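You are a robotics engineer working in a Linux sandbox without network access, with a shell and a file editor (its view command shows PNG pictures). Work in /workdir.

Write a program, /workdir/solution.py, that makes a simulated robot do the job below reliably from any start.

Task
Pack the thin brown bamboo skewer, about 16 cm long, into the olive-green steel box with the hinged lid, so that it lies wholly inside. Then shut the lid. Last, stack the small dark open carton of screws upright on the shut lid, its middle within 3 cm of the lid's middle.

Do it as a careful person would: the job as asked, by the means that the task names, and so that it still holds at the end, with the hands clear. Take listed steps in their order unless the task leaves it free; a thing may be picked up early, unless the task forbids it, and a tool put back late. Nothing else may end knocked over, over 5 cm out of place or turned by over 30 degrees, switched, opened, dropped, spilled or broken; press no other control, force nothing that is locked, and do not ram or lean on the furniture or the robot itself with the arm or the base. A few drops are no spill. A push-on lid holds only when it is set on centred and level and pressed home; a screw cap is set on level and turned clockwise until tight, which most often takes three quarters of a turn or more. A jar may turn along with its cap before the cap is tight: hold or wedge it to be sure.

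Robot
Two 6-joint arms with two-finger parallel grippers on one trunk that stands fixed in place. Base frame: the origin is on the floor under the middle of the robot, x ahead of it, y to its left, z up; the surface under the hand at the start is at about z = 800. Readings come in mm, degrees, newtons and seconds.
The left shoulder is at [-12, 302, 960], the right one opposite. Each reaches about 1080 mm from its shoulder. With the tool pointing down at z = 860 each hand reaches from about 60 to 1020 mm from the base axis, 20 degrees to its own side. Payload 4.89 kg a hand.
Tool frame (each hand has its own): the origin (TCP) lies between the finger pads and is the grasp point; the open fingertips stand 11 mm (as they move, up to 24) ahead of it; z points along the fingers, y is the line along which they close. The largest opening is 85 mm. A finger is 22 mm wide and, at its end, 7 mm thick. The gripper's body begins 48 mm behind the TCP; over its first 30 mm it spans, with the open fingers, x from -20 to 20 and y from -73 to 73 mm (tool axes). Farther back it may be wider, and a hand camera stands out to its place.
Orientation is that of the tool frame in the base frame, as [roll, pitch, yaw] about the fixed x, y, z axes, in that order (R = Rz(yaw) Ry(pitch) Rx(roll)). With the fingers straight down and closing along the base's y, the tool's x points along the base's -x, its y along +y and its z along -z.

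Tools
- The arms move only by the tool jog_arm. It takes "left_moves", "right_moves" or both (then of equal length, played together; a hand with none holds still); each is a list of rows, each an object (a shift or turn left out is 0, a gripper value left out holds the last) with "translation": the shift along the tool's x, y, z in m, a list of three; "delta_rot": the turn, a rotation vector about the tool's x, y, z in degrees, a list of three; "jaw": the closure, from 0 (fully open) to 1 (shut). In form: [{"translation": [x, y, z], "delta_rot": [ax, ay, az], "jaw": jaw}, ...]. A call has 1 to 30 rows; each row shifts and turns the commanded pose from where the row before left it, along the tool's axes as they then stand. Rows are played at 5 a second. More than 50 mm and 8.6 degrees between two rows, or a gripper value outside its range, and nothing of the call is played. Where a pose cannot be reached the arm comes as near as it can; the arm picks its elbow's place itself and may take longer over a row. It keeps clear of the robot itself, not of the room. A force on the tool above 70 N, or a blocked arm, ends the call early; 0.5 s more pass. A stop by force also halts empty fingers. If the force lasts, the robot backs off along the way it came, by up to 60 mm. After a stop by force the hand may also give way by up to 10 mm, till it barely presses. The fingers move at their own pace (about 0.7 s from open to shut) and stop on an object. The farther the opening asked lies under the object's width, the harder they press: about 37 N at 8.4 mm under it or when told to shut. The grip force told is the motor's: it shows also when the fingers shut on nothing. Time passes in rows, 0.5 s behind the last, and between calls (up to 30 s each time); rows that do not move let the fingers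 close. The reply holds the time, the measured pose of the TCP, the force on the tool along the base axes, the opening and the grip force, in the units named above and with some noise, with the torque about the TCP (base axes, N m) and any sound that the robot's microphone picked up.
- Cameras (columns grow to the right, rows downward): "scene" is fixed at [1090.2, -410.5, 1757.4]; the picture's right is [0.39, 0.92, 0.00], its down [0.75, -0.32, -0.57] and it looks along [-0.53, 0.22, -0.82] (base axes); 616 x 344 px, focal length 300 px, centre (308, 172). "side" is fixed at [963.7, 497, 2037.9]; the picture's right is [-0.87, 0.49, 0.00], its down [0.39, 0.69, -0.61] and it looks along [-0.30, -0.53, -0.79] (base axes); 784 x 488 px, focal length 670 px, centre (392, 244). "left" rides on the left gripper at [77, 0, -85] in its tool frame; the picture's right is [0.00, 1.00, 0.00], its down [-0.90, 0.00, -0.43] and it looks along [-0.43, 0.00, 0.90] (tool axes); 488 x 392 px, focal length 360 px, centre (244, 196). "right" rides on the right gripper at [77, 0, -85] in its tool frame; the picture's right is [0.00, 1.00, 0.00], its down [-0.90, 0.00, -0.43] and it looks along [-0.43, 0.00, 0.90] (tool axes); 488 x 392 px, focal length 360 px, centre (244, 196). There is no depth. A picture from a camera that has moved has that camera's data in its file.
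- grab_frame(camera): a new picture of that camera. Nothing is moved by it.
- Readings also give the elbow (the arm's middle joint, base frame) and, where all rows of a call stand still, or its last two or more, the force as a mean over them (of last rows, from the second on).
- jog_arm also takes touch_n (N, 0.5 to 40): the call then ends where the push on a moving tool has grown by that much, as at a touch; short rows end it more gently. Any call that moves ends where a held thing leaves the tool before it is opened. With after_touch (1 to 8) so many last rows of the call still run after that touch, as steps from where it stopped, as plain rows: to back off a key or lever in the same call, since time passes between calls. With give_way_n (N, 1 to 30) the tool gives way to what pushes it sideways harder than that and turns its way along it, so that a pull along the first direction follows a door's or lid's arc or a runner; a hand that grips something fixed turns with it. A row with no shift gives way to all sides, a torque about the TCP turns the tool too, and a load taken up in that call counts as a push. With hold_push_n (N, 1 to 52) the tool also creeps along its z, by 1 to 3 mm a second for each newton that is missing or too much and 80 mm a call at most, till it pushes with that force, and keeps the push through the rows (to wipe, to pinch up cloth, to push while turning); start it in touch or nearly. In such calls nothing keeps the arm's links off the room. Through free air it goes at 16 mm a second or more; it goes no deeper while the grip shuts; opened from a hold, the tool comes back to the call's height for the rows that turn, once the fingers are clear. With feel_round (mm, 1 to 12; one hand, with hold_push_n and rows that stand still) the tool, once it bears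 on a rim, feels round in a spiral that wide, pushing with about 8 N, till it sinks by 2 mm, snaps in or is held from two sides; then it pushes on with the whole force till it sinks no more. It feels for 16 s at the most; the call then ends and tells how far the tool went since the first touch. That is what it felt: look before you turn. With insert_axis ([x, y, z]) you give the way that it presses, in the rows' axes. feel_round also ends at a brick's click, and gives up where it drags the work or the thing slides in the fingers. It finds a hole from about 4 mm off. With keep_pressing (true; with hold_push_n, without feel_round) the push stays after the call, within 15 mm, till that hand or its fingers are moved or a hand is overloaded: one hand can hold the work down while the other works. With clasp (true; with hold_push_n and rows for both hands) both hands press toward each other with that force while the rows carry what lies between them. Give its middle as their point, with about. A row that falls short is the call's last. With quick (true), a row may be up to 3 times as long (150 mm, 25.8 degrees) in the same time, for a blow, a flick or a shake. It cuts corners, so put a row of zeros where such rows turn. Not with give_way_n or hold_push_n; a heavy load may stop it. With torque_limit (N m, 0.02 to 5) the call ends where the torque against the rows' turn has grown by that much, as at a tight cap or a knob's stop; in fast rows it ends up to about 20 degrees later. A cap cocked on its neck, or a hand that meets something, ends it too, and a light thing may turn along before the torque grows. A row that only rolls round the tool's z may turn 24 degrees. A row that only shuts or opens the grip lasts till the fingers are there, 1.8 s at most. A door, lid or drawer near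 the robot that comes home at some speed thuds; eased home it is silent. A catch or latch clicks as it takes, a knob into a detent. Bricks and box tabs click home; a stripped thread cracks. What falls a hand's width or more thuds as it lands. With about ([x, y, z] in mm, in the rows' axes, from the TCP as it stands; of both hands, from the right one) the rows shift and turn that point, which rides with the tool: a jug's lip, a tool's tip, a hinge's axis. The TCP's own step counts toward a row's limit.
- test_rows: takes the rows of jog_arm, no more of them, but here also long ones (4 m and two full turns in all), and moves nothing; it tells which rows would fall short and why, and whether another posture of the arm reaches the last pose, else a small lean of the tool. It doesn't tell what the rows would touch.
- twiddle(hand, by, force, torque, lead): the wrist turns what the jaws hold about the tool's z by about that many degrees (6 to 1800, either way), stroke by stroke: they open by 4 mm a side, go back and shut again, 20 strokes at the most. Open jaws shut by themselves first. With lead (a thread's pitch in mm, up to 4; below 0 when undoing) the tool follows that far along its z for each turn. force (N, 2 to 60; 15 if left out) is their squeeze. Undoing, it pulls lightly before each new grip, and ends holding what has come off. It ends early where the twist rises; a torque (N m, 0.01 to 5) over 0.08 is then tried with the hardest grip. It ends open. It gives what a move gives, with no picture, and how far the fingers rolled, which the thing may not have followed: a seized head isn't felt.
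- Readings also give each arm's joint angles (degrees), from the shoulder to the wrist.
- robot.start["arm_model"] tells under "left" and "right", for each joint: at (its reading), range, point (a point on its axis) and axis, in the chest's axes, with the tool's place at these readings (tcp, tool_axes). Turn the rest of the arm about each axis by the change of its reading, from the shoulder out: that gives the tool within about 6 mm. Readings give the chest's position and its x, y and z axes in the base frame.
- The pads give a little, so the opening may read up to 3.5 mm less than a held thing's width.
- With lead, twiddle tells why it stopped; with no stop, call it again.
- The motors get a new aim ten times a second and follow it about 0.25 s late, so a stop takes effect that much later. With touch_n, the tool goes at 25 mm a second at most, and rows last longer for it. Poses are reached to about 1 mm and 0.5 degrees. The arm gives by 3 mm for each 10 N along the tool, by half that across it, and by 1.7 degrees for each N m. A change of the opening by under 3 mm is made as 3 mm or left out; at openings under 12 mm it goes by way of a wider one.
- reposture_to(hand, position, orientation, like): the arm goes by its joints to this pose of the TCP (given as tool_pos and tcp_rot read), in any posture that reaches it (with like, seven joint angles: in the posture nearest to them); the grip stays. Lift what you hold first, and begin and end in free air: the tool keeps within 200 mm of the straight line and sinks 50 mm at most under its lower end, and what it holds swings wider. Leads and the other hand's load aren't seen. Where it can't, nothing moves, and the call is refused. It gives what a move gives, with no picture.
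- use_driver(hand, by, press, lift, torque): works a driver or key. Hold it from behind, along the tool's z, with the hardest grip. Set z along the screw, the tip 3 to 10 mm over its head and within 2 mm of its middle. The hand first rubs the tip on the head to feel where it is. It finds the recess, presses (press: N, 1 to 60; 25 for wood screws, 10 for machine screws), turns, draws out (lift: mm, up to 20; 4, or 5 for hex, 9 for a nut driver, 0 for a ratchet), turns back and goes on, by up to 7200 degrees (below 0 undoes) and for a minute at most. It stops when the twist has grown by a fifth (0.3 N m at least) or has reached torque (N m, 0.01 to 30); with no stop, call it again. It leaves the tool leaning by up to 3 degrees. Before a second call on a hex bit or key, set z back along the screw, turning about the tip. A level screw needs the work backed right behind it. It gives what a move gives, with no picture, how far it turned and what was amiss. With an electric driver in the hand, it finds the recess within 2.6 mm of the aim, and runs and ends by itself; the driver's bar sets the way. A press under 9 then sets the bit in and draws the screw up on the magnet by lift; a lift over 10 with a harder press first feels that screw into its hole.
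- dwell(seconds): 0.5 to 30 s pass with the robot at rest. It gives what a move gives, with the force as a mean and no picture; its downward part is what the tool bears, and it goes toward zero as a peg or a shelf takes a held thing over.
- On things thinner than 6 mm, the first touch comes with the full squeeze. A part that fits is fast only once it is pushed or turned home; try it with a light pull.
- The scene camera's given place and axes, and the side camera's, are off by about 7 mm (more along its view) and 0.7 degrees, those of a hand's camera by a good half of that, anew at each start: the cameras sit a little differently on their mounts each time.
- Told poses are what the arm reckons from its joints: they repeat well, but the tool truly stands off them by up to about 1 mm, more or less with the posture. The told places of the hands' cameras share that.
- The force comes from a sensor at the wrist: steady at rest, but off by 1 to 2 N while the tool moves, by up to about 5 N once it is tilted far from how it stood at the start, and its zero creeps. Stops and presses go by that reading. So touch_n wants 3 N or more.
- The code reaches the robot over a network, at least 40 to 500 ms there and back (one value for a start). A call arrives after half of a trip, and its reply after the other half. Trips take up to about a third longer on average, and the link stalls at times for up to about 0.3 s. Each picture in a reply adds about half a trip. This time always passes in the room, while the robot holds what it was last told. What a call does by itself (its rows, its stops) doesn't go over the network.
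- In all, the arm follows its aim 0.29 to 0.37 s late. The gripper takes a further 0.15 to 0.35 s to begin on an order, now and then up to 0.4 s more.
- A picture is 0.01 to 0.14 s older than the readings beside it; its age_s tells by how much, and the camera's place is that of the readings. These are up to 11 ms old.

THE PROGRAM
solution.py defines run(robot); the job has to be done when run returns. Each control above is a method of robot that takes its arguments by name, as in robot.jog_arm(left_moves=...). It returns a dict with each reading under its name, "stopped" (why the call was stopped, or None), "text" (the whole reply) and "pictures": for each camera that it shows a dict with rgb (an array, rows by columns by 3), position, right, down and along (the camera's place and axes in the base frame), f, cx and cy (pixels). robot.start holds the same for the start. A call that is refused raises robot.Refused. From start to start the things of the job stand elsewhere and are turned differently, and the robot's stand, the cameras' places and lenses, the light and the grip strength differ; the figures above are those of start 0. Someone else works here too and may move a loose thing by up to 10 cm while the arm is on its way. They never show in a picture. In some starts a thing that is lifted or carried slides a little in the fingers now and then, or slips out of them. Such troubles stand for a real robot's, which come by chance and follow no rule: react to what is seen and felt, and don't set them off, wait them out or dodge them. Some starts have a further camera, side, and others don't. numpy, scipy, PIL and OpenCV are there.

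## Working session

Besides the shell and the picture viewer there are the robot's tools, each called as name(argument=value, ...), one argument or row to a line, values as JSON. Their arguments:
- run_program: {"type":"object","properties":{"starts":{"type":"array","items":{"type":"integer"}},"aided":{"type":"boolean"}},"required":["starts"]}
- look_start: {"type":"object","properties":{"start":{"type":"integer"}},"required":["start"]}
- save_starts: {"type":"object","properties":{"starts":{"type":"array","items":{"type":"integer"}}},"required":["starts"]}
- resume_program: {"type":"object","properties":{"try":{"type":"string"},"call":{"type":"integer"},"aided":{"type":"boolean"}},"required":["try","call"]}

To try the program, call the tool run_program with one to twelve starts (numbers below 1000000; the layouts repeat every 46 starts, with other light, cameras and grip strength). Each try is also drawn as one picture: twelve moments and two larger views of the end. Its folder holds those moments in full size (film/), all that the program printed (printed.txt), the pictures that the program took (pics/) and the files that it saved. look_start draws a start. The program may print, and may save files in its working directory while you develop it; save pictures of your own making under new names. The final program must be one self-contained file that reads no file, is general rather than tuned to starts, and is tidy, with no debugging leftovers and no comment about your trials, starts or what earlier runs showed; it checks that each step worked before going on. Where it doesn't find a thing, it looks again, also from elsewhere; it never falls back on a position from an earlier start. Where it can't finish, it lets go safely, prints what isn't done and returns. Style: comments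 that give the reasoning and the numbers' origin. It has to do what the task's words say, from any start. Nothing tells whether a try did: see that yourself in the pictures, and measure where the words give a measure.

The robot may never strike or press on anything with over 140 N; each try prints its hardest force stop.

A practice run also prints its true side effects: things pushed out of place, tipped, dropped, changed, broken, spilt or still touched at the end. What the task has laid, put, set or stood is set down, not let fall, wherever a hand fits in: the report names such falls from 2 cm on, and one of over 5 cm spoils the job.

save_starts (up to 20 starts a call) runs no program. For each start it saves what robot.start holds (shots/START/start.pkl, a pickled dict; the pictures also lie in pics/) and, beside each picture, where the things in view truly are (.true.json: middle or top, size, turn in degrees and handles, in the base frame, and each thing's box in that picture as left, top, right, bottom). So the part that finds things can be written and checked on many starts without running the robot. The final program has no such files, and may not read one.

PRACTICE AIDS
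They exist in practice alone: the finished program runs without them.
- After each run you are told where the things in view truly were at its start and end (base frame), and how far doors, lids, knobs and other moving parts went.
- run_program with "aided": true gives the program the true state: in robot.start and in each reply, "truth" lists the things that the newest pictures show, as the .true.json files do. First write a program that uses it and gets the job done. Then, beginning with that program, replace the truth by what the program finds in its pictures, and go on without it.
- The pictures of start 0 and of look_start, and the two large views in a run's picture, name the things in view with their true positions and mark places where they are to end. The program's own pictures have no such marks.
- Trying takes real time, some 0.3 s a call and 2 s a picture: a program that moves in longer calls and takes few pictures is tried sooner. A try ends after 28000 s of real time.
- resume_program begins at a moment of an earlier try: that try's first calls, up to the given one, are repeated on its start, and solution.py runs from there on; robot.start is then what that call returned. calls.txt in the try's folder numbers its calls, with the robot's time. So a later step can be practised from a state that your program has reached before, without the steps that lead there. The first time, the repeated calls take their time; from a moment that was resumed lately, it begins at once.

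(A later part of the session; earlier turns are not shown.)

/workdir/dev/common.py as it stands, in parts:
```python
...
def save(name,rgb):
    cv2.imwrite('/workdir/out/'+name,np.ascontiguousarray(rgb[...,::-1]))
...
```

run_program(
  starts=[32917,32203,23237],
  aided=false,
)

```text
start 32917: the program ran to its end; ended at 268 s after 114 calls; force stops 0; side effects: none; picture: runs/043_start32917/film.png
truly, at the start (base frame, mm): long bamboo skewer middle [946.0, -134.0, 802.0], turned -51.0 degrees; steel battery box middle [531.0, 433.0, 842.0], turned 128.0 degrees; battery box lid middle [465.0, 382.0, 949.0], turned to 105.0 degrees (shut 0.0, open 105.0); box of wood screws middle [661.0, -182.0, 826.0], turned -90.0 degrees; anticlockwise spare propeller middle [480.0, -560.0, 803.0], turned -96.0 degrees; clockwise spare propeller middle [540.0, -560.0, 803.0], turned -78.0 degrees; flight battery middle [640.0, -560.0, 814.0], turned -90.0 degrees
truly, at the end (base frame, mm): long bamboo skewer middle [536.0, 434.0, 806.0], turned 129.0 degrees; steel battery box middle [533.0, 435.0, 842.0], turned 128.0 degrees; battery box lid middle [534.0, 436.0, 890.0], turned to -0.0 degrees (shut 0.0, open 105.0); box of wood screws middle [518.0, 425.0, 917.0], turned -53.0 degrees; anticlockwise spare propeller middle [480.0, -560.0, 803.0], turned -96.0 degrees
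truly, parts that move: battery box lid turns from 0 (shut) to 105 (open) degrees: 105 at the start, -0 to 105 on the way, -0 at the end; arming switch slides from 0 (shut) to 10 (open) mm: 0 at the start, 0 to 0 on the way, 0 at the end; beeper switch slides from 0 (shut) to 10 (open) mm: 0 at the start, 0 to 0 on the way, 0 at the end; pitch stick turns from -26 (shut) to 26 (open) degrees: 0 at the start, 0 to 0 on the way, 0 at the end; throttle stick turns from -26 (shut) to 26 (open) degrees: -26 at the start, -26 to -26 on the way, -26 at the end; radio power switch slides from 0 (shut) to 10 (open) mm: 0 at the start, 0 to 0 on the way, 0 at the end; front left motor turns from 0 (shut) to 360 (open) degrees: -0 at the start, -0 to -0 on the way, -0 at the end; rear left motor turns from 0 (shut) to 360 (open) degrees: 0 at the start, 0 to 0 on the way, 0 at the end
Setback: the skewer is no longer where it was seen.
Done: the skewer is packed, the lid shut and the carton stacked on it.

start 32203: the program ran to its end; ended at 203 s after 86 calls; force stops 0; side effects: none; picture: runs/043_start32203/film.png
truly, at the start (base frame, mm): long bamboo skewer middle [946.0, -34.0, 802.0], turned -51.0 degrees; steel battery box middle [550.0, 212.0, 842.0], turned 6.0 degrees; battery box lid middle [542.0, 295.0, 949.0], turned to 105.0 degrees (shut 0.0, open 105.0); box of wood screws middle [494.0, -94.0, 826.0], turned -90.0 degrees; anticlockwise spare propeller middle [480.0, -460.0, 803.0], turned -96.0 degrees; clockwise spare propeller middle [540.0, -460.0, 803.0], turned -78.0 degrees
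truly, at the end (base frame, mm): long bamboo skewer middle [551.0, 210.0, 806.0], turned -174.0 degrees; steel battery box middle [549.0, 211.0, 842.0], turned 6.0 degrees; battery box lid middle [549.0, 209.0, 890.0], turned to -0.0 degrees (shut 0.0, open 105.0); box of wood screws middle [549.0, 228.0, 917.0], turned -174.0 degrees
truly, parts that move: battery box lid turns from 0 (shut) to 105 (open) degrees: 105 at the start, -0 to 105 on the way, -0 at the end; front left motor turns from 0 (shut) to 360 (open) degrees: -0 at the start, -0 to -0 on the way, -0 at the end; rear left motor turns from 0 (shut) to 360 (open) degrees: 0 at the start, 0 to 0 on the way, 0 at the end; flight camera turns from 0 (shut) to 50 (open) degrees: 17 at the start, 17 to 17 on the way, 17 at the end; pitch stick turns from -26 (shut) to 26 (open) degrees: 0 at the start, 0 to 0 on the way, 0 at the end; throttle stick turns from -26 (shut) to 26 (open) degrees: -26 at the start, -26 to -26 on the way, -26 at the end
Done: the skewer is packed, the lid shut and the carton stacked on it.

start 23237: the program ran to its end; ended at 255 s after 123 calls; force stops 0; side effects: none; picture: runs/043_start23237/film.png
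truly, at the start (base frame, mm): long bamboo skewer middle [946.0, -84.0, 802.0], turned -51.0 degrees; steel battery box middle [601.0, 36.0, 842.0], turned 64.0 degrees; battery box lid middle [527.0, 73.0, 949.0], turned to 105.0 degrees (shut 0.0, open 105.0); box of wood screws middle [618.0, -205.0, 826.0], turned -90.0 degrees; flight battery middle [735.0, 250.0, 814.0], turned -90.0 degrees; blue battery plug middle [735.0, 122.0, 804.0], turned 0.0 degrees; red lead of the blue battery middle [746.0, 175.0, 804.0]
truly, at the end (base frame, mm): long bamboo skewer middle [603.0, 36.0, 806.0], turned -117.0 degrees; steel battery box middle [601.0, 35.0, 842.0], turned 64.0 degrees; battery box lid middle [603.0, 34.0, 890.0], turned to -0.0 degrees (shut 0.0, open 105.0); box of wood screws middle [587.0, 44.0, 917.0], turned -117.0 degrees; anticlockwise spare propeller middle [480.0, -510.0, 803.0], turned -96.0 degrees
truly, parts that move: battery box lid turns from 0 (shut) to 105 (open) degrees: 105 at the start, -0 to 105 on the way, -0 at the end; front left motor turns from 0 (shut) to 360 (open) degrees: -0 at the start, -0 to -0 on the way, -0 at the end; rear left motor turns from 0 (shut) to 360 (open) degrees: 0 at the start, 0 to 0 on the way, 0 at the end; flight camera turns from 0 (shut) to 50 (open) degrees: 17 at the start, 17 to 17 on the way, 17 at the end
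Setback: no arm can bring the skewer to the box.
Setback: what the hand held has slipped out.
Done: the skewer is packed, the lid shut and the carton stacked on it.
```

```bash
cd /workdir/dev && cp ../solution.py final_v2.py && cat > sheet.py <<'E'
import sys,glob
from PIL import Image, ImageDraw
run=glob.glob('/workdir/runs/'+sys.argv[1])[0]; lo,hi=int(sys.argv[2]),int(sys.argv[3])
fs=[f for f in sorted(glob.glob(run+'/pics/*.png')) if lo<=int(f.split('/')[-1][:3])<=hi]
w,h,cols=325,261,6
S=Image.new('RGB',(w*cols,h*((len(fs)+cols-1)//cols)))
for i,f in enumerate(fs):
    im=Image.open(f).convert('RGB').resize((w,h)); ImageDraw.Draw(im).text((4,4),f.split('/')[-1],fill=(255,0,0)); S.paste(im,((i%cols)*w,(i//cols)*h))
S.save('/workdir/out/m.png')
E
python3 sheet.py 043_start32917 0 999
```

```text
(no output)
```

View /workdir/out/m.png

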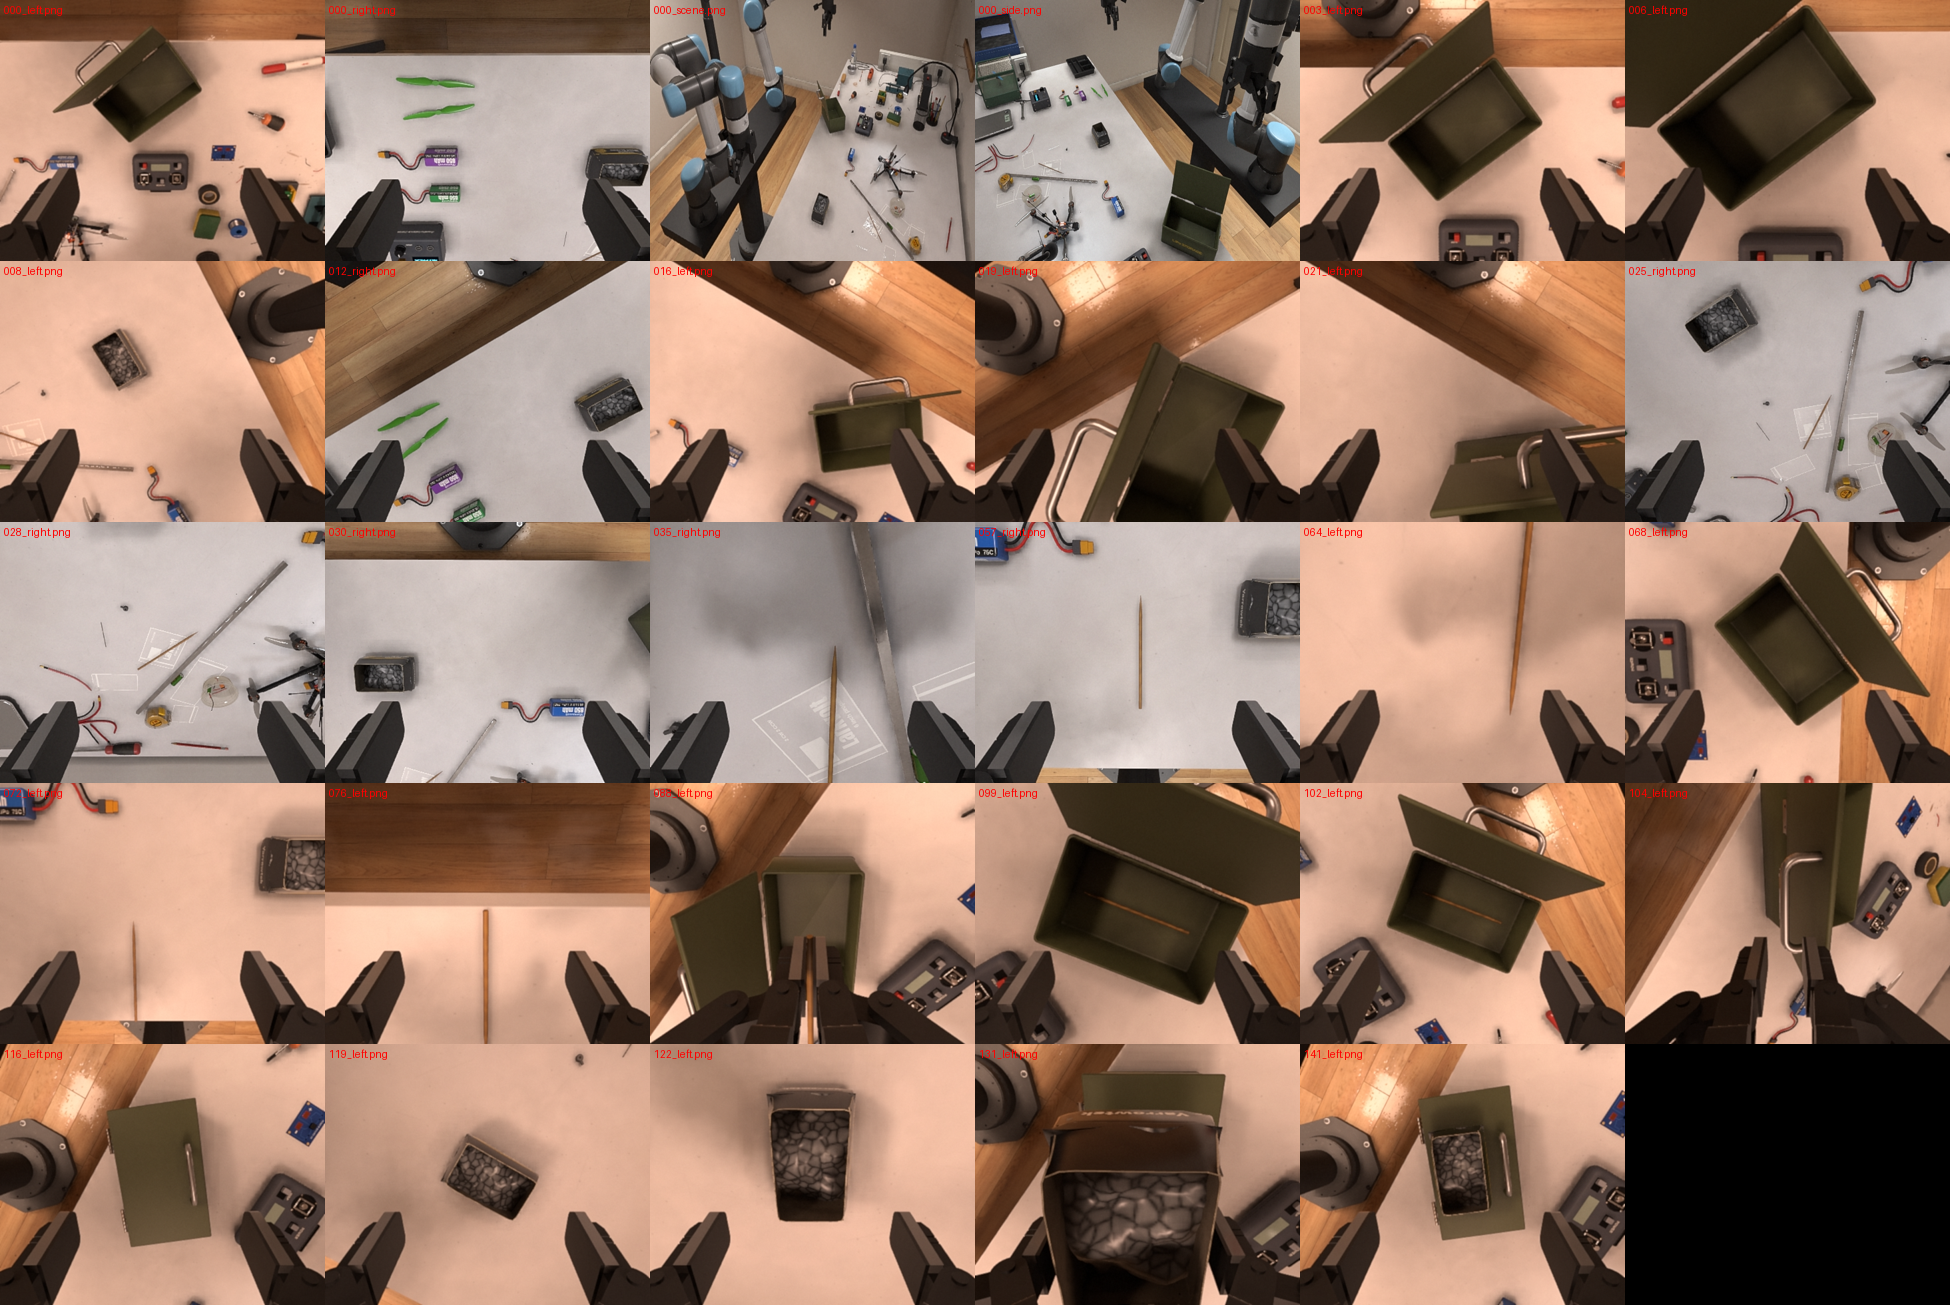

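run_program(
  starts=[41400,41447,41494,41541,41588,41635,41682,41729,41776,41823,41870,41917],
  aided=false,
)

```text
start 41400: the program ran to its end; ended at 151 s after 68 calls; force stops 0; side effects: none; picture: runs/044_start41400/film.png
truly, at the start (base frame, mm): long bamboo skewer middle [946.0, -134.0, 802.0], turned -51.0 degrees; steel battery box middle [526.0, -63.0, 842.0], turned 159.0 degrees; battery box lid middle [496.0, -141.0, 949.0], turned to 105.0 degrees (shut 0.0, open 105.0); box of wood screws middle [487.0, -240.0, 826.0], turned -90.0 degrees
truly, at the end (base frame, mm): long bamboo skewer middle [524.0, -61.0, 806.0], turned -20.0 degrees; steel battery box middle [525.0, -63.0, 842.0], turned 160.0 degrees; battery box lid middle [526.0, -60.0, 890.0], turned to -0.0 degrees (shut 0.0, open 105.0); box of wood screws middle [517.0, -80.0, 917.0], turned -21.0 degrees; anticlockwise spare propeller middle [480.0, -560.0, 803.0], turned -96.0 degrees
truly, parts that move: battery box lid turns from 0 (shut) to 105 (open) degrees: 105 at the start, -0 to 105 on the way, -0 at the end; front left motor turns from 0 (shut) to 360 (open) degrees: -0 at the start, -0 to -0 on the way, -0 at the end; rear left motor turns from 0 (shut) to 360 (open) degrees: 0 at the start, 0 to 0 on the way, 0 at the end; charger end key slides from 0 (shut) to 2 (open) mm: -0 at the start, -0 to -0 on the way, -0 at the end; charger go key slides from 0 (shut) to 2 (open) mm: -0 at the start, -0 to -0 on the way, -0 at the end; charger mode dial turns from 0 (shut) to 120 (open) degrees: 120 at the start, 120 to 120 on the way, 120 at the end
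Done: the skewer is packed, the lid shut and the carton stacked on it.

start 41447: the program ran to its end; ended at 238 s after 100 calls; force stops 0; side effects: none; picture: runs/044_start41447/film.png
truly, at the start (base frame, mm): long bamboo skewer middle [896.0, -134.0, 802.0], turned -51.0 degrees; steel battery box middle [466.0, 106.0, 842.0], turned 122.0 degrees; battery box lid middle [396.0, 62.0, 949.0], turned to 105.0 degrees (shut 0.0, open 105.0); box of wood screws middle [508.0, -159.0, 826.0], turned -90.0 degrees
truly, at the end (base frame, mm): long bamboo skewer middle [464.0, 107.0, 806.0], turned -59.0 degrees; steel battery box middle [465.0, 108.0, 842.0], turned 123.0 degrees; battery box lid middle [466.0, 109.0, 890.0], turned to -0.0 degrees (shut 0.0, open 105.0); box of wood screws middle [448.0, 99.0, 917.0], turned -57.0 degrees; anticlockwise spare propeller middle [430.0, -560.0, 803.0], turned -96.0 degrees; clockwise spare propeller middle [490.0, -560.0, 803.0], turned -78.0 degrees; marker pen middle [430.0, 760.0, 809.0], turned -80.0 degrees
truly, parts that move: battery box lid turns from 0 (shut) to 105 (open) degrees: 105 at the start, -0 to 105 on the way, -0 at the end; front left motor turns from 0 (shut) to 360 (open) degrees: -0 at the start, -0 to -0 on the way, -0 at the end; pitch stick turns from -26 (shut) to 26 (open) degrees: 0 at the start, 0 to 0 on the way, 0 at the end; flight camera turns from 0 (shut) to 50 (open) degrees: 17 at the start, 17 to 17 on the way, 17 at the end
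Setback: what the hand held has slipped out.
Setback: what the hand held has slipped out.
Done: the skewer is packed, the lid shut and the carton stacked on it.

start 41494: the program ran to its end; ended at 185 s after 86 calls; force stops 0; side effects: none; picture: runs/044_start41494/film.png
truly, at the start (base frame, mm): long bamboo skewer middle [896.0, -134.0, 802.0], turned -51.0 degrees; steel battery box middle [445.0, 48.0, 842.0], turned 104.0 degrees; battery box lid middle [364.0, 29.0, 949.0], turned to 105.0 degrees (shut 0.0, open 105.0); box of wood screws middle [434.0, -147.0, 826.0], turned -90.0 degrees
truly, at the end (base frame, mm): long bamboo skewer middle [446.0, 47.0, 806.0], turned -77.0 degrees; steel battery box middle [446.0, 49.0, 842.0], turned 104.0 degrees; battery box lid middle [448.0, 49.0, 890.0], turned to -0.0 degrees (shut 0.0, open 105.0); box of wood screws middle [429.0, 41.0, 917.0], turned 103.0 degrees; anticlockwise spare propeller middle [430.0, -560.0, 803.0], turned -96.0 degrees; clockwise spare propeller middle [490.0, -560.0, 803.0], turned -78.0 degrees; marker pen middle [430.0, 760.0, 809.0], turned -80.0 degrees
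truly, parts that move: battery box lid turns from 0 (shut) to 105 (open) degrees: 105 at the start, -0 to 105 on the way, -0 at the end; front left motor turns from 0 (shut) to 360 (open) degrees: -0 at the start, -0 to -0 on the way, -0 at the end; flight camera turns from 0 (shut) to 50 (open) degrees: 17 at the start, 17 to 17 on the way, 17 at the end
Setback: what the hand held has slipped out.
Done: the skewer is packed, the lid shut and the carton stacked on it.

start 41541: the program ran to its end; ended at 214 s after 89 calls; force stops 0; side effects: none; picture: runs/044_start41541/film.png
truly, at the start (base frame, mm): long bamboo skewer middle [946.0, -34.0, 802.0], turned -51.0 degrees; steel battery box middle [550.0, 212.0, 842.0], turned 6.0 degrees; battery box lid middle [542.0, 295.0, 949.0], turned to 105.0 degrees (shut 0.0, open 105.0); box of wood screws middle [494.0, -94.0, 826.0], turned -90.0 degrees; anticlockwise spare propeller middle [480.0, -460.0, 803.0], turned -96.0 degrees; clockwise spare propeller middle [540.0, -460.0, 803.0], turned -78.0 degrees
truly, at the end (base frame, mm): long bamboo skewer middle [551.0, 211.0, 806.0], turned -175.0 degrees; steel battery box middle [552.0, 210.0, 842.0], turned 6.0 degrees; battery box lid middle [552.0, 208.0, 890.0], turned to -0.0 degrees (shut 0.0, open 105.0); box of wood screws middle [552.0, 227.0, 917.0], turned -174.0 degrees
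truly, parts that move: battery box lid turns from 0 (shut) to 105 (open) degrees: 105 at the start, 0 to 105 on the way, -0 at the end; front left motor turns from 0 (shut) to 360 (open) degrees: -0 at the start, -0 to -0 on the way, -0 at the end; rear left motor turns from 0 (shut) to 360 (open) degrees: 0 at the start, 0 to 0 on the way, 0 at the end; flight camera turns from 0 (shut) to 50 (open) degrees: 17 at the start, 17 to 17 on the way, 17 at the end; arming switch slides from 0 (shut) to 10 (open) mm: 0 at the start, 0 to 0 on the way, 0 at the end; pitch stick turns from -26 (shut) to 26 (open) degrees: 0 at the start, 0 to 0 on the way, 0 at the end; radio power switch slides from 0 (shut) to 10 (open) mm: 0 at the start, 0 to 0 on the way, 0 at the end; beeper switch slides from 0 (shut) to 10 (open) mm: 0 at the start, 0 to 0 on the way, 0 at the end
Done: the skewer is packed, the lid shut and the carton stacked on it.

start 41588: the program ran to its end; ended at 138 s after 69 calls; force stops 0; side effects: none; picture: runs/044_start41588/film.png
truly, at the start (base frame, mm): long bamboo skewer middle [896.0, -34.0, 802.0], turned -51.0 degrees; steel battery box middle [527.0, 446.0, 842.0], turned 93.0 degrees; battery box lid middle [444.0, 442.0, 949.0], turned to 105.0 degrees (shut 0.0, open 105.0); box of wood screws middle [530.0, -146.0, 826.0], turned -90.0 degrees
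truly, at the end (base frame, mm): long bamboo skewer middle [534.0, 449.0, 806.0], turned -87.0 degrees; steel battery box middle [534.0, 448.0, 842.0], turned 94.0 degrees; battery box lid middle [536.0, 449.0, 890.0], turned to -0.0 degrees (shut 0.0, open 105.0); box of wood screws middle [520.0, 449.0, 917.0], turned -86.0 degrees
truly, parts that move: battery box lid turns from 0 (shut) to 105 (open) degrees: 105 at the start, -0 to 105 on the way, -0 at the end; arming switch slides from 0 (shut) to 10 (open) mm: 0 at the start, 0 to 0 on the way, 0 at the end; pitch stick turns from -26 (shut) to 26 (open) degrees: 0 at the start, 0 to 0 on the way, 0 at the end; beeper switch slides from 0 (shut) to 10 (open) mm: 0 at the start, 0 to 0 on the way, 0 at the end; radio power switch slides from 0 (shut) to 10 (open) mm: 0 at the start, 0 to 0 on the way, 0 at the end; throttle stick turns from -26 (shut) to 26 (open) degrees: -26 at the start, -26 to -26 on the way, -26 at the end; front left motor turns from 0 (shut) to 360 (open) degrees: -0 at the start, -0 to -0 on the way, -0 at the end; rear left motor turns from 0 (shut) to 360 (open) degrees: 0 at the start, 0 to 0 on the way, 0 at the end
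Done: the skewer is packed, the lid shut and the carton stacked on it.

start 41635: the program ran to its end; ended at 187 s after 80 calls; force stops 0; side effects: none; picture: runs/044_start41635/film.png
truly, at the start (base frame, mm): long bamboo skewer middle [846.0, -34.0, 802.0], turned -51.0 degrees; steel battery box middle [472.0, 473.0, 842.0], turned -88.0 degrees; battery box lid middle [555.0, 476.0, 949.0], turned to 105.0 degrees (shut 0.0, open 105.0); box of wood screws middle [415.0, -244.0, 826.0], turned -90.0 degrees; clockwise spare propeller middle [440.0, -460.0, 803.0], turned -78.0 degrees; flight battery middle [540.0, -460.0, 814.0], turned -90.0 degrees; anticlockwise spare propeller middle [380.0, -460.0, 803.0], turned -96.0 degrees; red lead of the purple battery middle [551.0, -535.0, 804.0]; black lead of the purple battery middle [561.0, -535.0, 803.0]; purple battery plug middle [540.0, -589.0, 804.0], turned 0.0 degrees; flight battery middle [640.0, -460.0, 814.0], turned -90.0 degrees; red lead of the green battery middle [651.0, -536.0, 804.0]
truly, at the end (base frame, mm): long bamboo skewer middle [473.0, 475.0, 806.0], turned -87.0 degrees; steel battery box middle [473.0, 473.0, 842.0], turned -87.0 degrees; battery box lid middle [470.0, 473.0, 890.0], turned to -0.0 degrees (shut 0.0, open 105.0); box of wood screws middle [490.0, 472.0, 917.0], turned 92.0 degrees; purple battery plug middle [540.0, -589.0, 804.0], turned 0.0 degrees
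truly, parts that move: battery box lid turns from 0 (shut) to 105 (open) degrees: 105 at the start, -0 to 105 on the way, -0 at the end; beeper switch slides from 0 (shut) to 10 (open) mm: 0 at the start, 0 to 0 on the way, 0 at the end; front left motor turns from 0 (shut) to 360 (open) degrees: -0 at the start, -0 to -0 on the way, -0 at the end; rear left motor turns from 0 (shut) to 360 (open) degrees: 0 at the start, 0 to 0 on the way, 0 at the end; throttle stick turns from -26 (shut) to 26 (open) degrees: -26 at the start, -26 to -26 on the way, -26 at the end; radio power switch slides from 0 (shut) to 10 (open) mm: 0 at the start, 0 to 0 on the way, 0 at the end; board holder thumbscrew turns from 0 (shut) to 300 (open) degrees: 300 at the start, 300 to 300 on the way, 300 at the end; flight camera turns from 0 (shut) to 50 (open) degrees: 17 at the start, 17 to 17 on the way, 17 at the end
Setback: what the hand held has slipped out.
Done: the skewer is packed, the lid shut and the carton stacked on it.

start 41682: the program ran to its end; ended at 204 s after 90 calls; force stops 0; side effects: none; picture: runs/044_start41682/film.png
truly, at the start (base frame, mm): long bamboo skewer middle [946.0, -84.0, 802.0], turned -51.0 degrees; steel battery box middle [561.0, 180.0, 842.0], turned -100.0 degrees; battery box lid middle [643.0, 166.0, 949.0], turned to 105.0 degrees (shut 0.0, open 105.0); box of wood screws middle [584.0, -231.0, 826.0], turned -90.0 degrees; flight battery middle [735.0, 250.0, 814.0], turned -90.0 degrees
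truly, at the end (base frame, mm): long bamboo skewer middle [558.0, 181.0, 806.0], turned 80.0 degrees; steel battery box middle [559.0, 181.0, 842.0], turned -100.0 degrees; battery box lid middle [557.0, 182.0, 890.0], turned to -0.0 degrees (shut 0.0, open 105.0); box of wood screws middle [576.0, 176.0, 917.0], turned 80.0 degrees; anticlockwise spare propeller middle [480.0, -510.0, 803.0], turned -96.0 degrees
truly, parts that move: battery box lid turns from 0 (shut) to 105 (open) degrees: 105 at the start, -0 to 105 on the way, -0 at the end; arming switch slides from 0 (shut) to 10 (open) mm: 0 at the start, 0 to 0 on the way, 0 at the end; front left motor turns from 0 (shut) to 360 (open) degrees: -0 at the start, -0 to -0 on the way, -0 at the end; pitch stick turns from -26 (shut) to 26 (open) degrees: 0 at the start, 0 to 0 on the way, 0 at the end; flight camera turns from 0 (shut) to 50 (open) degrees: 17 at the start, 17 to 17 on the way, 17 at the end; quadcopter battery connector turns from -10 (shut) to 60 (open) degrees: -0 at the start, -0 to -0 on the way, -0 at the end; front right motor turns from 0 (shut) to 360 (open) degrees: -0 at the start, -0 to -0 on the way, -0 at the end; throttle stick turns from -26 (shut) to 26 (open) degrees: -26 at the start, -26 to -26 on the way, -26 at the end
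Setback: what the hand held has slipped out.
Done: the skewer is packed, the lid shut and the carton stacked on it.

start 41729: the program ran to its end; ended at 258 s after 116 calls; force stops 0; side effects: none; picture: runs/044_start41729/film.png
truly, at the start (base frame, mm): long bamboo skewer middle [946.0, -84.0, 802.0], turned -51.0 degrees; steel battery box middle [601.0, 36.0, 842.0], turned 64.0 degrees; battery box lid middle [527.0, 73.0, 949.0], turned to 105.0 degrees (shut 0.0, open 105.0); box of wood screws middle [618.0, -205.0, 826.0], turned -90.0 degrees; flight battery middle [735.0, 250.0, 814.0], turned -90.0 degrees
truly, at the end (base frame, mm): long bamboo skewer middle [604.0, 39.0, 806.0], turned -115.0 degrees; steel battery box middle [601.0, 36.0, 842.0], turned 64.0 degrees; battery box lid middle [603.0, 35.0, 890.0], turned to -0.0 degrees (shut 0.0, open 105.0); box of wood screws middle [585.0, 44.0, 917.0], turned -116.0 degrees; anticlockwise spare propeller middle [480.0, -510.0, 803.0], turned -96.0 degrees
truly, parts that move: battery box lid turns from 0 (shut) to 105 (open) degrees: 105 at the start, -0 to 105 on the way, -0 at the end; front left motor turns from 0 (shut) to 360 (open) degrees: -0 at the start, -0 to -0 on the way, -0 at the end; flight camera turns from 0 (shut) to 50 (open) degrees: 17 at the start, 17 to 17 on the way, 17 at the end; rear left motor turns from 0 (shut) to 360 (open) degrees: 0 at the start, 0 to 0 on the way, 0 at the end; arming switch slides from 0 (shut) to 10 (open) mm: 0 at the start, 0 to 0 on the way, 0 at the end; pitch stick turns from -26 (shut) to 26 (open) degrees: 0 at the start, 0 to 0 on the way, 0 at the end
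Setback: no arm can bring the skewer to the box.
Setback: what the hand held has slipped out.
Done: the skewer is packed, the lid shut and the carton stacked on it.

start 41776: the program ran to its end; ended at 156 s after 66 calls; force stops 0; side effects: none; picture: runs/044_start41776/film.png
truly, at the start (base frame, mm): long bamboo skewer middle [846.0, -134.0, 802.0], turned -51.0 degrees; steel battery box middle [489.0, -66.0, 842.0], turned 163.0 degrees; battery box lid middle [464.0, -145.0, 949.0], turned to 105.0 degrees (shut 0.0, open 105.0); box of wood screws middle [560.0, -280.0, 826.0], turned -90.0 degrees; flight battery middle [635.0, 200.0, 814.0], turned -90.0 degrees
truly, at the end (base frame, mm): long bamboo skewer middle [491.0, -64.0, 806.0], turned -18.0 degrees; steel battery box middle [489.0, -64.0, 842.0], turned 163.0 degrees; battery box lid middle [490.0, -62.0, 890.0], turned to -0.0 degrees (shut 0.0, open 105.0); box of wood screws middle [483.0, -80.0, 917.0], turned -17.0 degrees; anticlockwise spare propeller middle [380.0, -560.0, 803.0], turned -96.0 degrees; clockwise spare propeller middle [440.0, -560.0, 803.0], turned -78.0 degrees; marker pen middle [380.0, 760.0, 809.0], turned -80.0 degrees; flight battery middle [540.0, -560.0, 814.0], turned -90.0 degrees; stubby screwdriver middle [510.0, 720.0, 816.0], turned -110.0 degrees
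truly, parts that move: battery box lid turns from 0 (shut) to 105 (open) degrees: 105 at the start, -0 to 105 on the way, -0 at the end; front left motor turns from 0 (shut) to 360 (open) degrees: -0 at the start, -0 to -0 on the way, -0 at the end; rear left motor turns from 0 (shut) to 360 (open) degrees: 0 at the start, 0 to 0 on the way, 0 at the end; flight camera turns from 0 (shut) to 50 (open) degrees: 17 at the start, 17 to 17 on the way, 17 at the end
Done: the skewer is packed, the lid shut and the carton stacked on it.

start 41823: the program ran to its end; ended at 130 s after 62 calls; force stops 0; side effects: none; picture: runs/044_start41823/film.png
truly, at the start (base frame, mm): long bamboo skewer middle [896.0, -134.0, 802.0], turned -51.0 degrees; steel battery box middle [548.0, -85.0, 842.0], turned 31.0 degrees; battery box lid middle [505.0, -14.0, 949.0], turned to 105.0 degrees (shut 0.0, open 105.0); box of wood screws middle [435.0, -291.0, 826.0], turned -90.0 degrees; flight battery middle [685.0, 200.0, 814.0], turned -90.0 degrees; blue battery plug middle [685.0, 72.0, 804.0], turned 0.0 degrees
truly, at the end (base frame, mm): long bamboo skewer middle [547.0, -87.0, 806.0], turned 31.0 degrees; steel battery box middle [547.0, -87.0, 842.0], turned 31.0 degrees; battery box lid middle [548.0, -89.0, 890.0], turned to -0.0 degrees (shut 0.0, open 105.0); box of wood screws middle [537.0, -74.0, 917.0], turned 31.0 degrees; anticlockwise spare propeller middle [430.0, -560.0, 803.0], turned -96.0 degrees; clockwise spare propeller middle [490.0, -560.0, 803.0], turned -78.0 degrees; marker pen middle [430.0, 760.0, 809.0], turned -80.0 degrees
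truly, parts that move: battery box lid turns from 0 (shut) to 105 (open) degrees: 105 at the start, -0 to 105 on the way, -0 at the end; front left motor turns from 0 (shut) to 360 (open) degrees: -0 at the start, -0 to -0 on the way, -0 at the end; rear left motor turns from 0 (shut) to 360 (open) degrees: 0 at the start, 0 to 0 on the way, 0 at the end; flight camera turns from 0 (shut) to 50 (open) degrees: 17 at the start, 17 to 17 on the way, 17 at the end
Done: the skewer is packed, the lid shut and the carton stacked on it.

start 41870: the program ran to its end; ended at 294 s after 119 calls; force stops 0; side effects: none; picture: runs/044_start41870/film.png
truly, at the start (base frame, mm): long bamboo skewer middle [946.0, -84.0, 802.0], turned -51.0 degrees; steel battery box middle [630.0, 281.0, 842.0], turned -83.0 degrees; battery box lid middle [712.0, 291.0, 949.0], turned to 105.0 degrees (shut 0.0, open 105.0); box of wood screws middle [589.0, -5.0, 826.0], turned -90.0 degrees
truly, at the end (base frame, mm): long bamboo skewer middle [629.0, 282.0, 806.0], turned -81.0 degrees; steel battery box middle [630.0, 280.0, 842.0], turned -82.0 degrees; battery box lid middle [628.0, 280.0, 890.0], turned to -0.0 degrees (shut 0.0, open 105.0); box of wood screws middle [649.0, 282.0, 917.0], turned 98.0 degrees; anticlockwise spare propeller middle [480.0, -510.0, 803.0], turned -96.0 degrees
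truly, parts that move: battery box lid turns from 0 (shut) to 105 (open) degrees: 105 at the start, -0 to 105 on the way, -0 at the end; arming switch slides from 0 (shut) to 10 (open) mm: 0 at the start, 0 to 0 on the way, 0 at the end; pitch stick turns from -26 (shut) to 26 (open) degrees: 0 at the start, 0 to 0 on the way, 0 at the end; radio power switch slides from 0 (shut) to 10 (open) mm: 0 at the start, 0 to 0 on the way, 0 at the end; flight camera turns from 0 (shut) to 50 (open) degrees: 17 at the start, 17 to 17 on the way, 17 at the end; beeper switch slides from 0 (shut) to 10 (open) mm: 0 at the start, 0 to 0 on the way, 0 at the end; throttle stick turns from -26 (shut) to 26 (open) degrees: -26 at the start, -26 to -26 on the way, -26 at the end; front left motor turns from 0 (shut) to 360 (open) degrees: -0 at the start, -0 to -0 on the way, -0 at the end
Setback: the fingers missed the skewer.
Setback: a finger met something beside the skewer.
Done: the skewer is packed, the lid shut and the carton stacked on it.

start 41917: the program ran to its end; ended at 142 s after 64 calls; force stops 0; side effects: none; picture: runs/044_start41917/film.png
truly, at the start (base frame, mm): long bamboo skewer middle [896.0, -34.0, 802.0], turned -51.0 degrees; steel battery box middle [517.0, -33.0, 842.0], turned 30.0 degrees; battery box lid middle [475.0, 39.0, 949.0], turned to 105.0 degrees (shut 0.0, open 105.0); box of wood screws middle [421.0, -277.0, 826.0], turned -90.0 degrees; flight battery middle [685.0, 300.0, 814.0], turned -90.0 degrees; blue battery plug middle [685.0, 171.0, 804.0], turned 0.0 degrees; red lead of the blue battery middle [696.0, 224.0, 804.0]; black lead of the blue battery middle [706.0, 225.0, 803.0]
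truly, at the end (base frame, mm): long bamboo skewer middle [518.0, -35.0, 806.0], turned 30.0 degrees; steel battery box middle [517.0, -35.0, 842.0], turned 31.0 degrees; battery box lid middle [518.0, -37.0, 890.0], turned to -0.0 degrees (shut 0.0, open 105.0); box of wood screws middle [509.0, -21.0, 917.0], turned 31.0 degrees
truly, parts that move: battery box lid turns from 0 (shut) to 105 (open) degrees: 105 at the start, -0 to 105 on the way, -0 at the end; front left motor turns from 0 (shut) to 360 (open) degrees: -0 at the start, -0 to -0 on the way, -0 at the end; rear left motor turns from 0 (shut) to 360 (open) degrees: 0 at the start, 0 to 0 on the way, 0 at the end
Done: the skewer is packed, the lid shut and the carton stacked on it.
```

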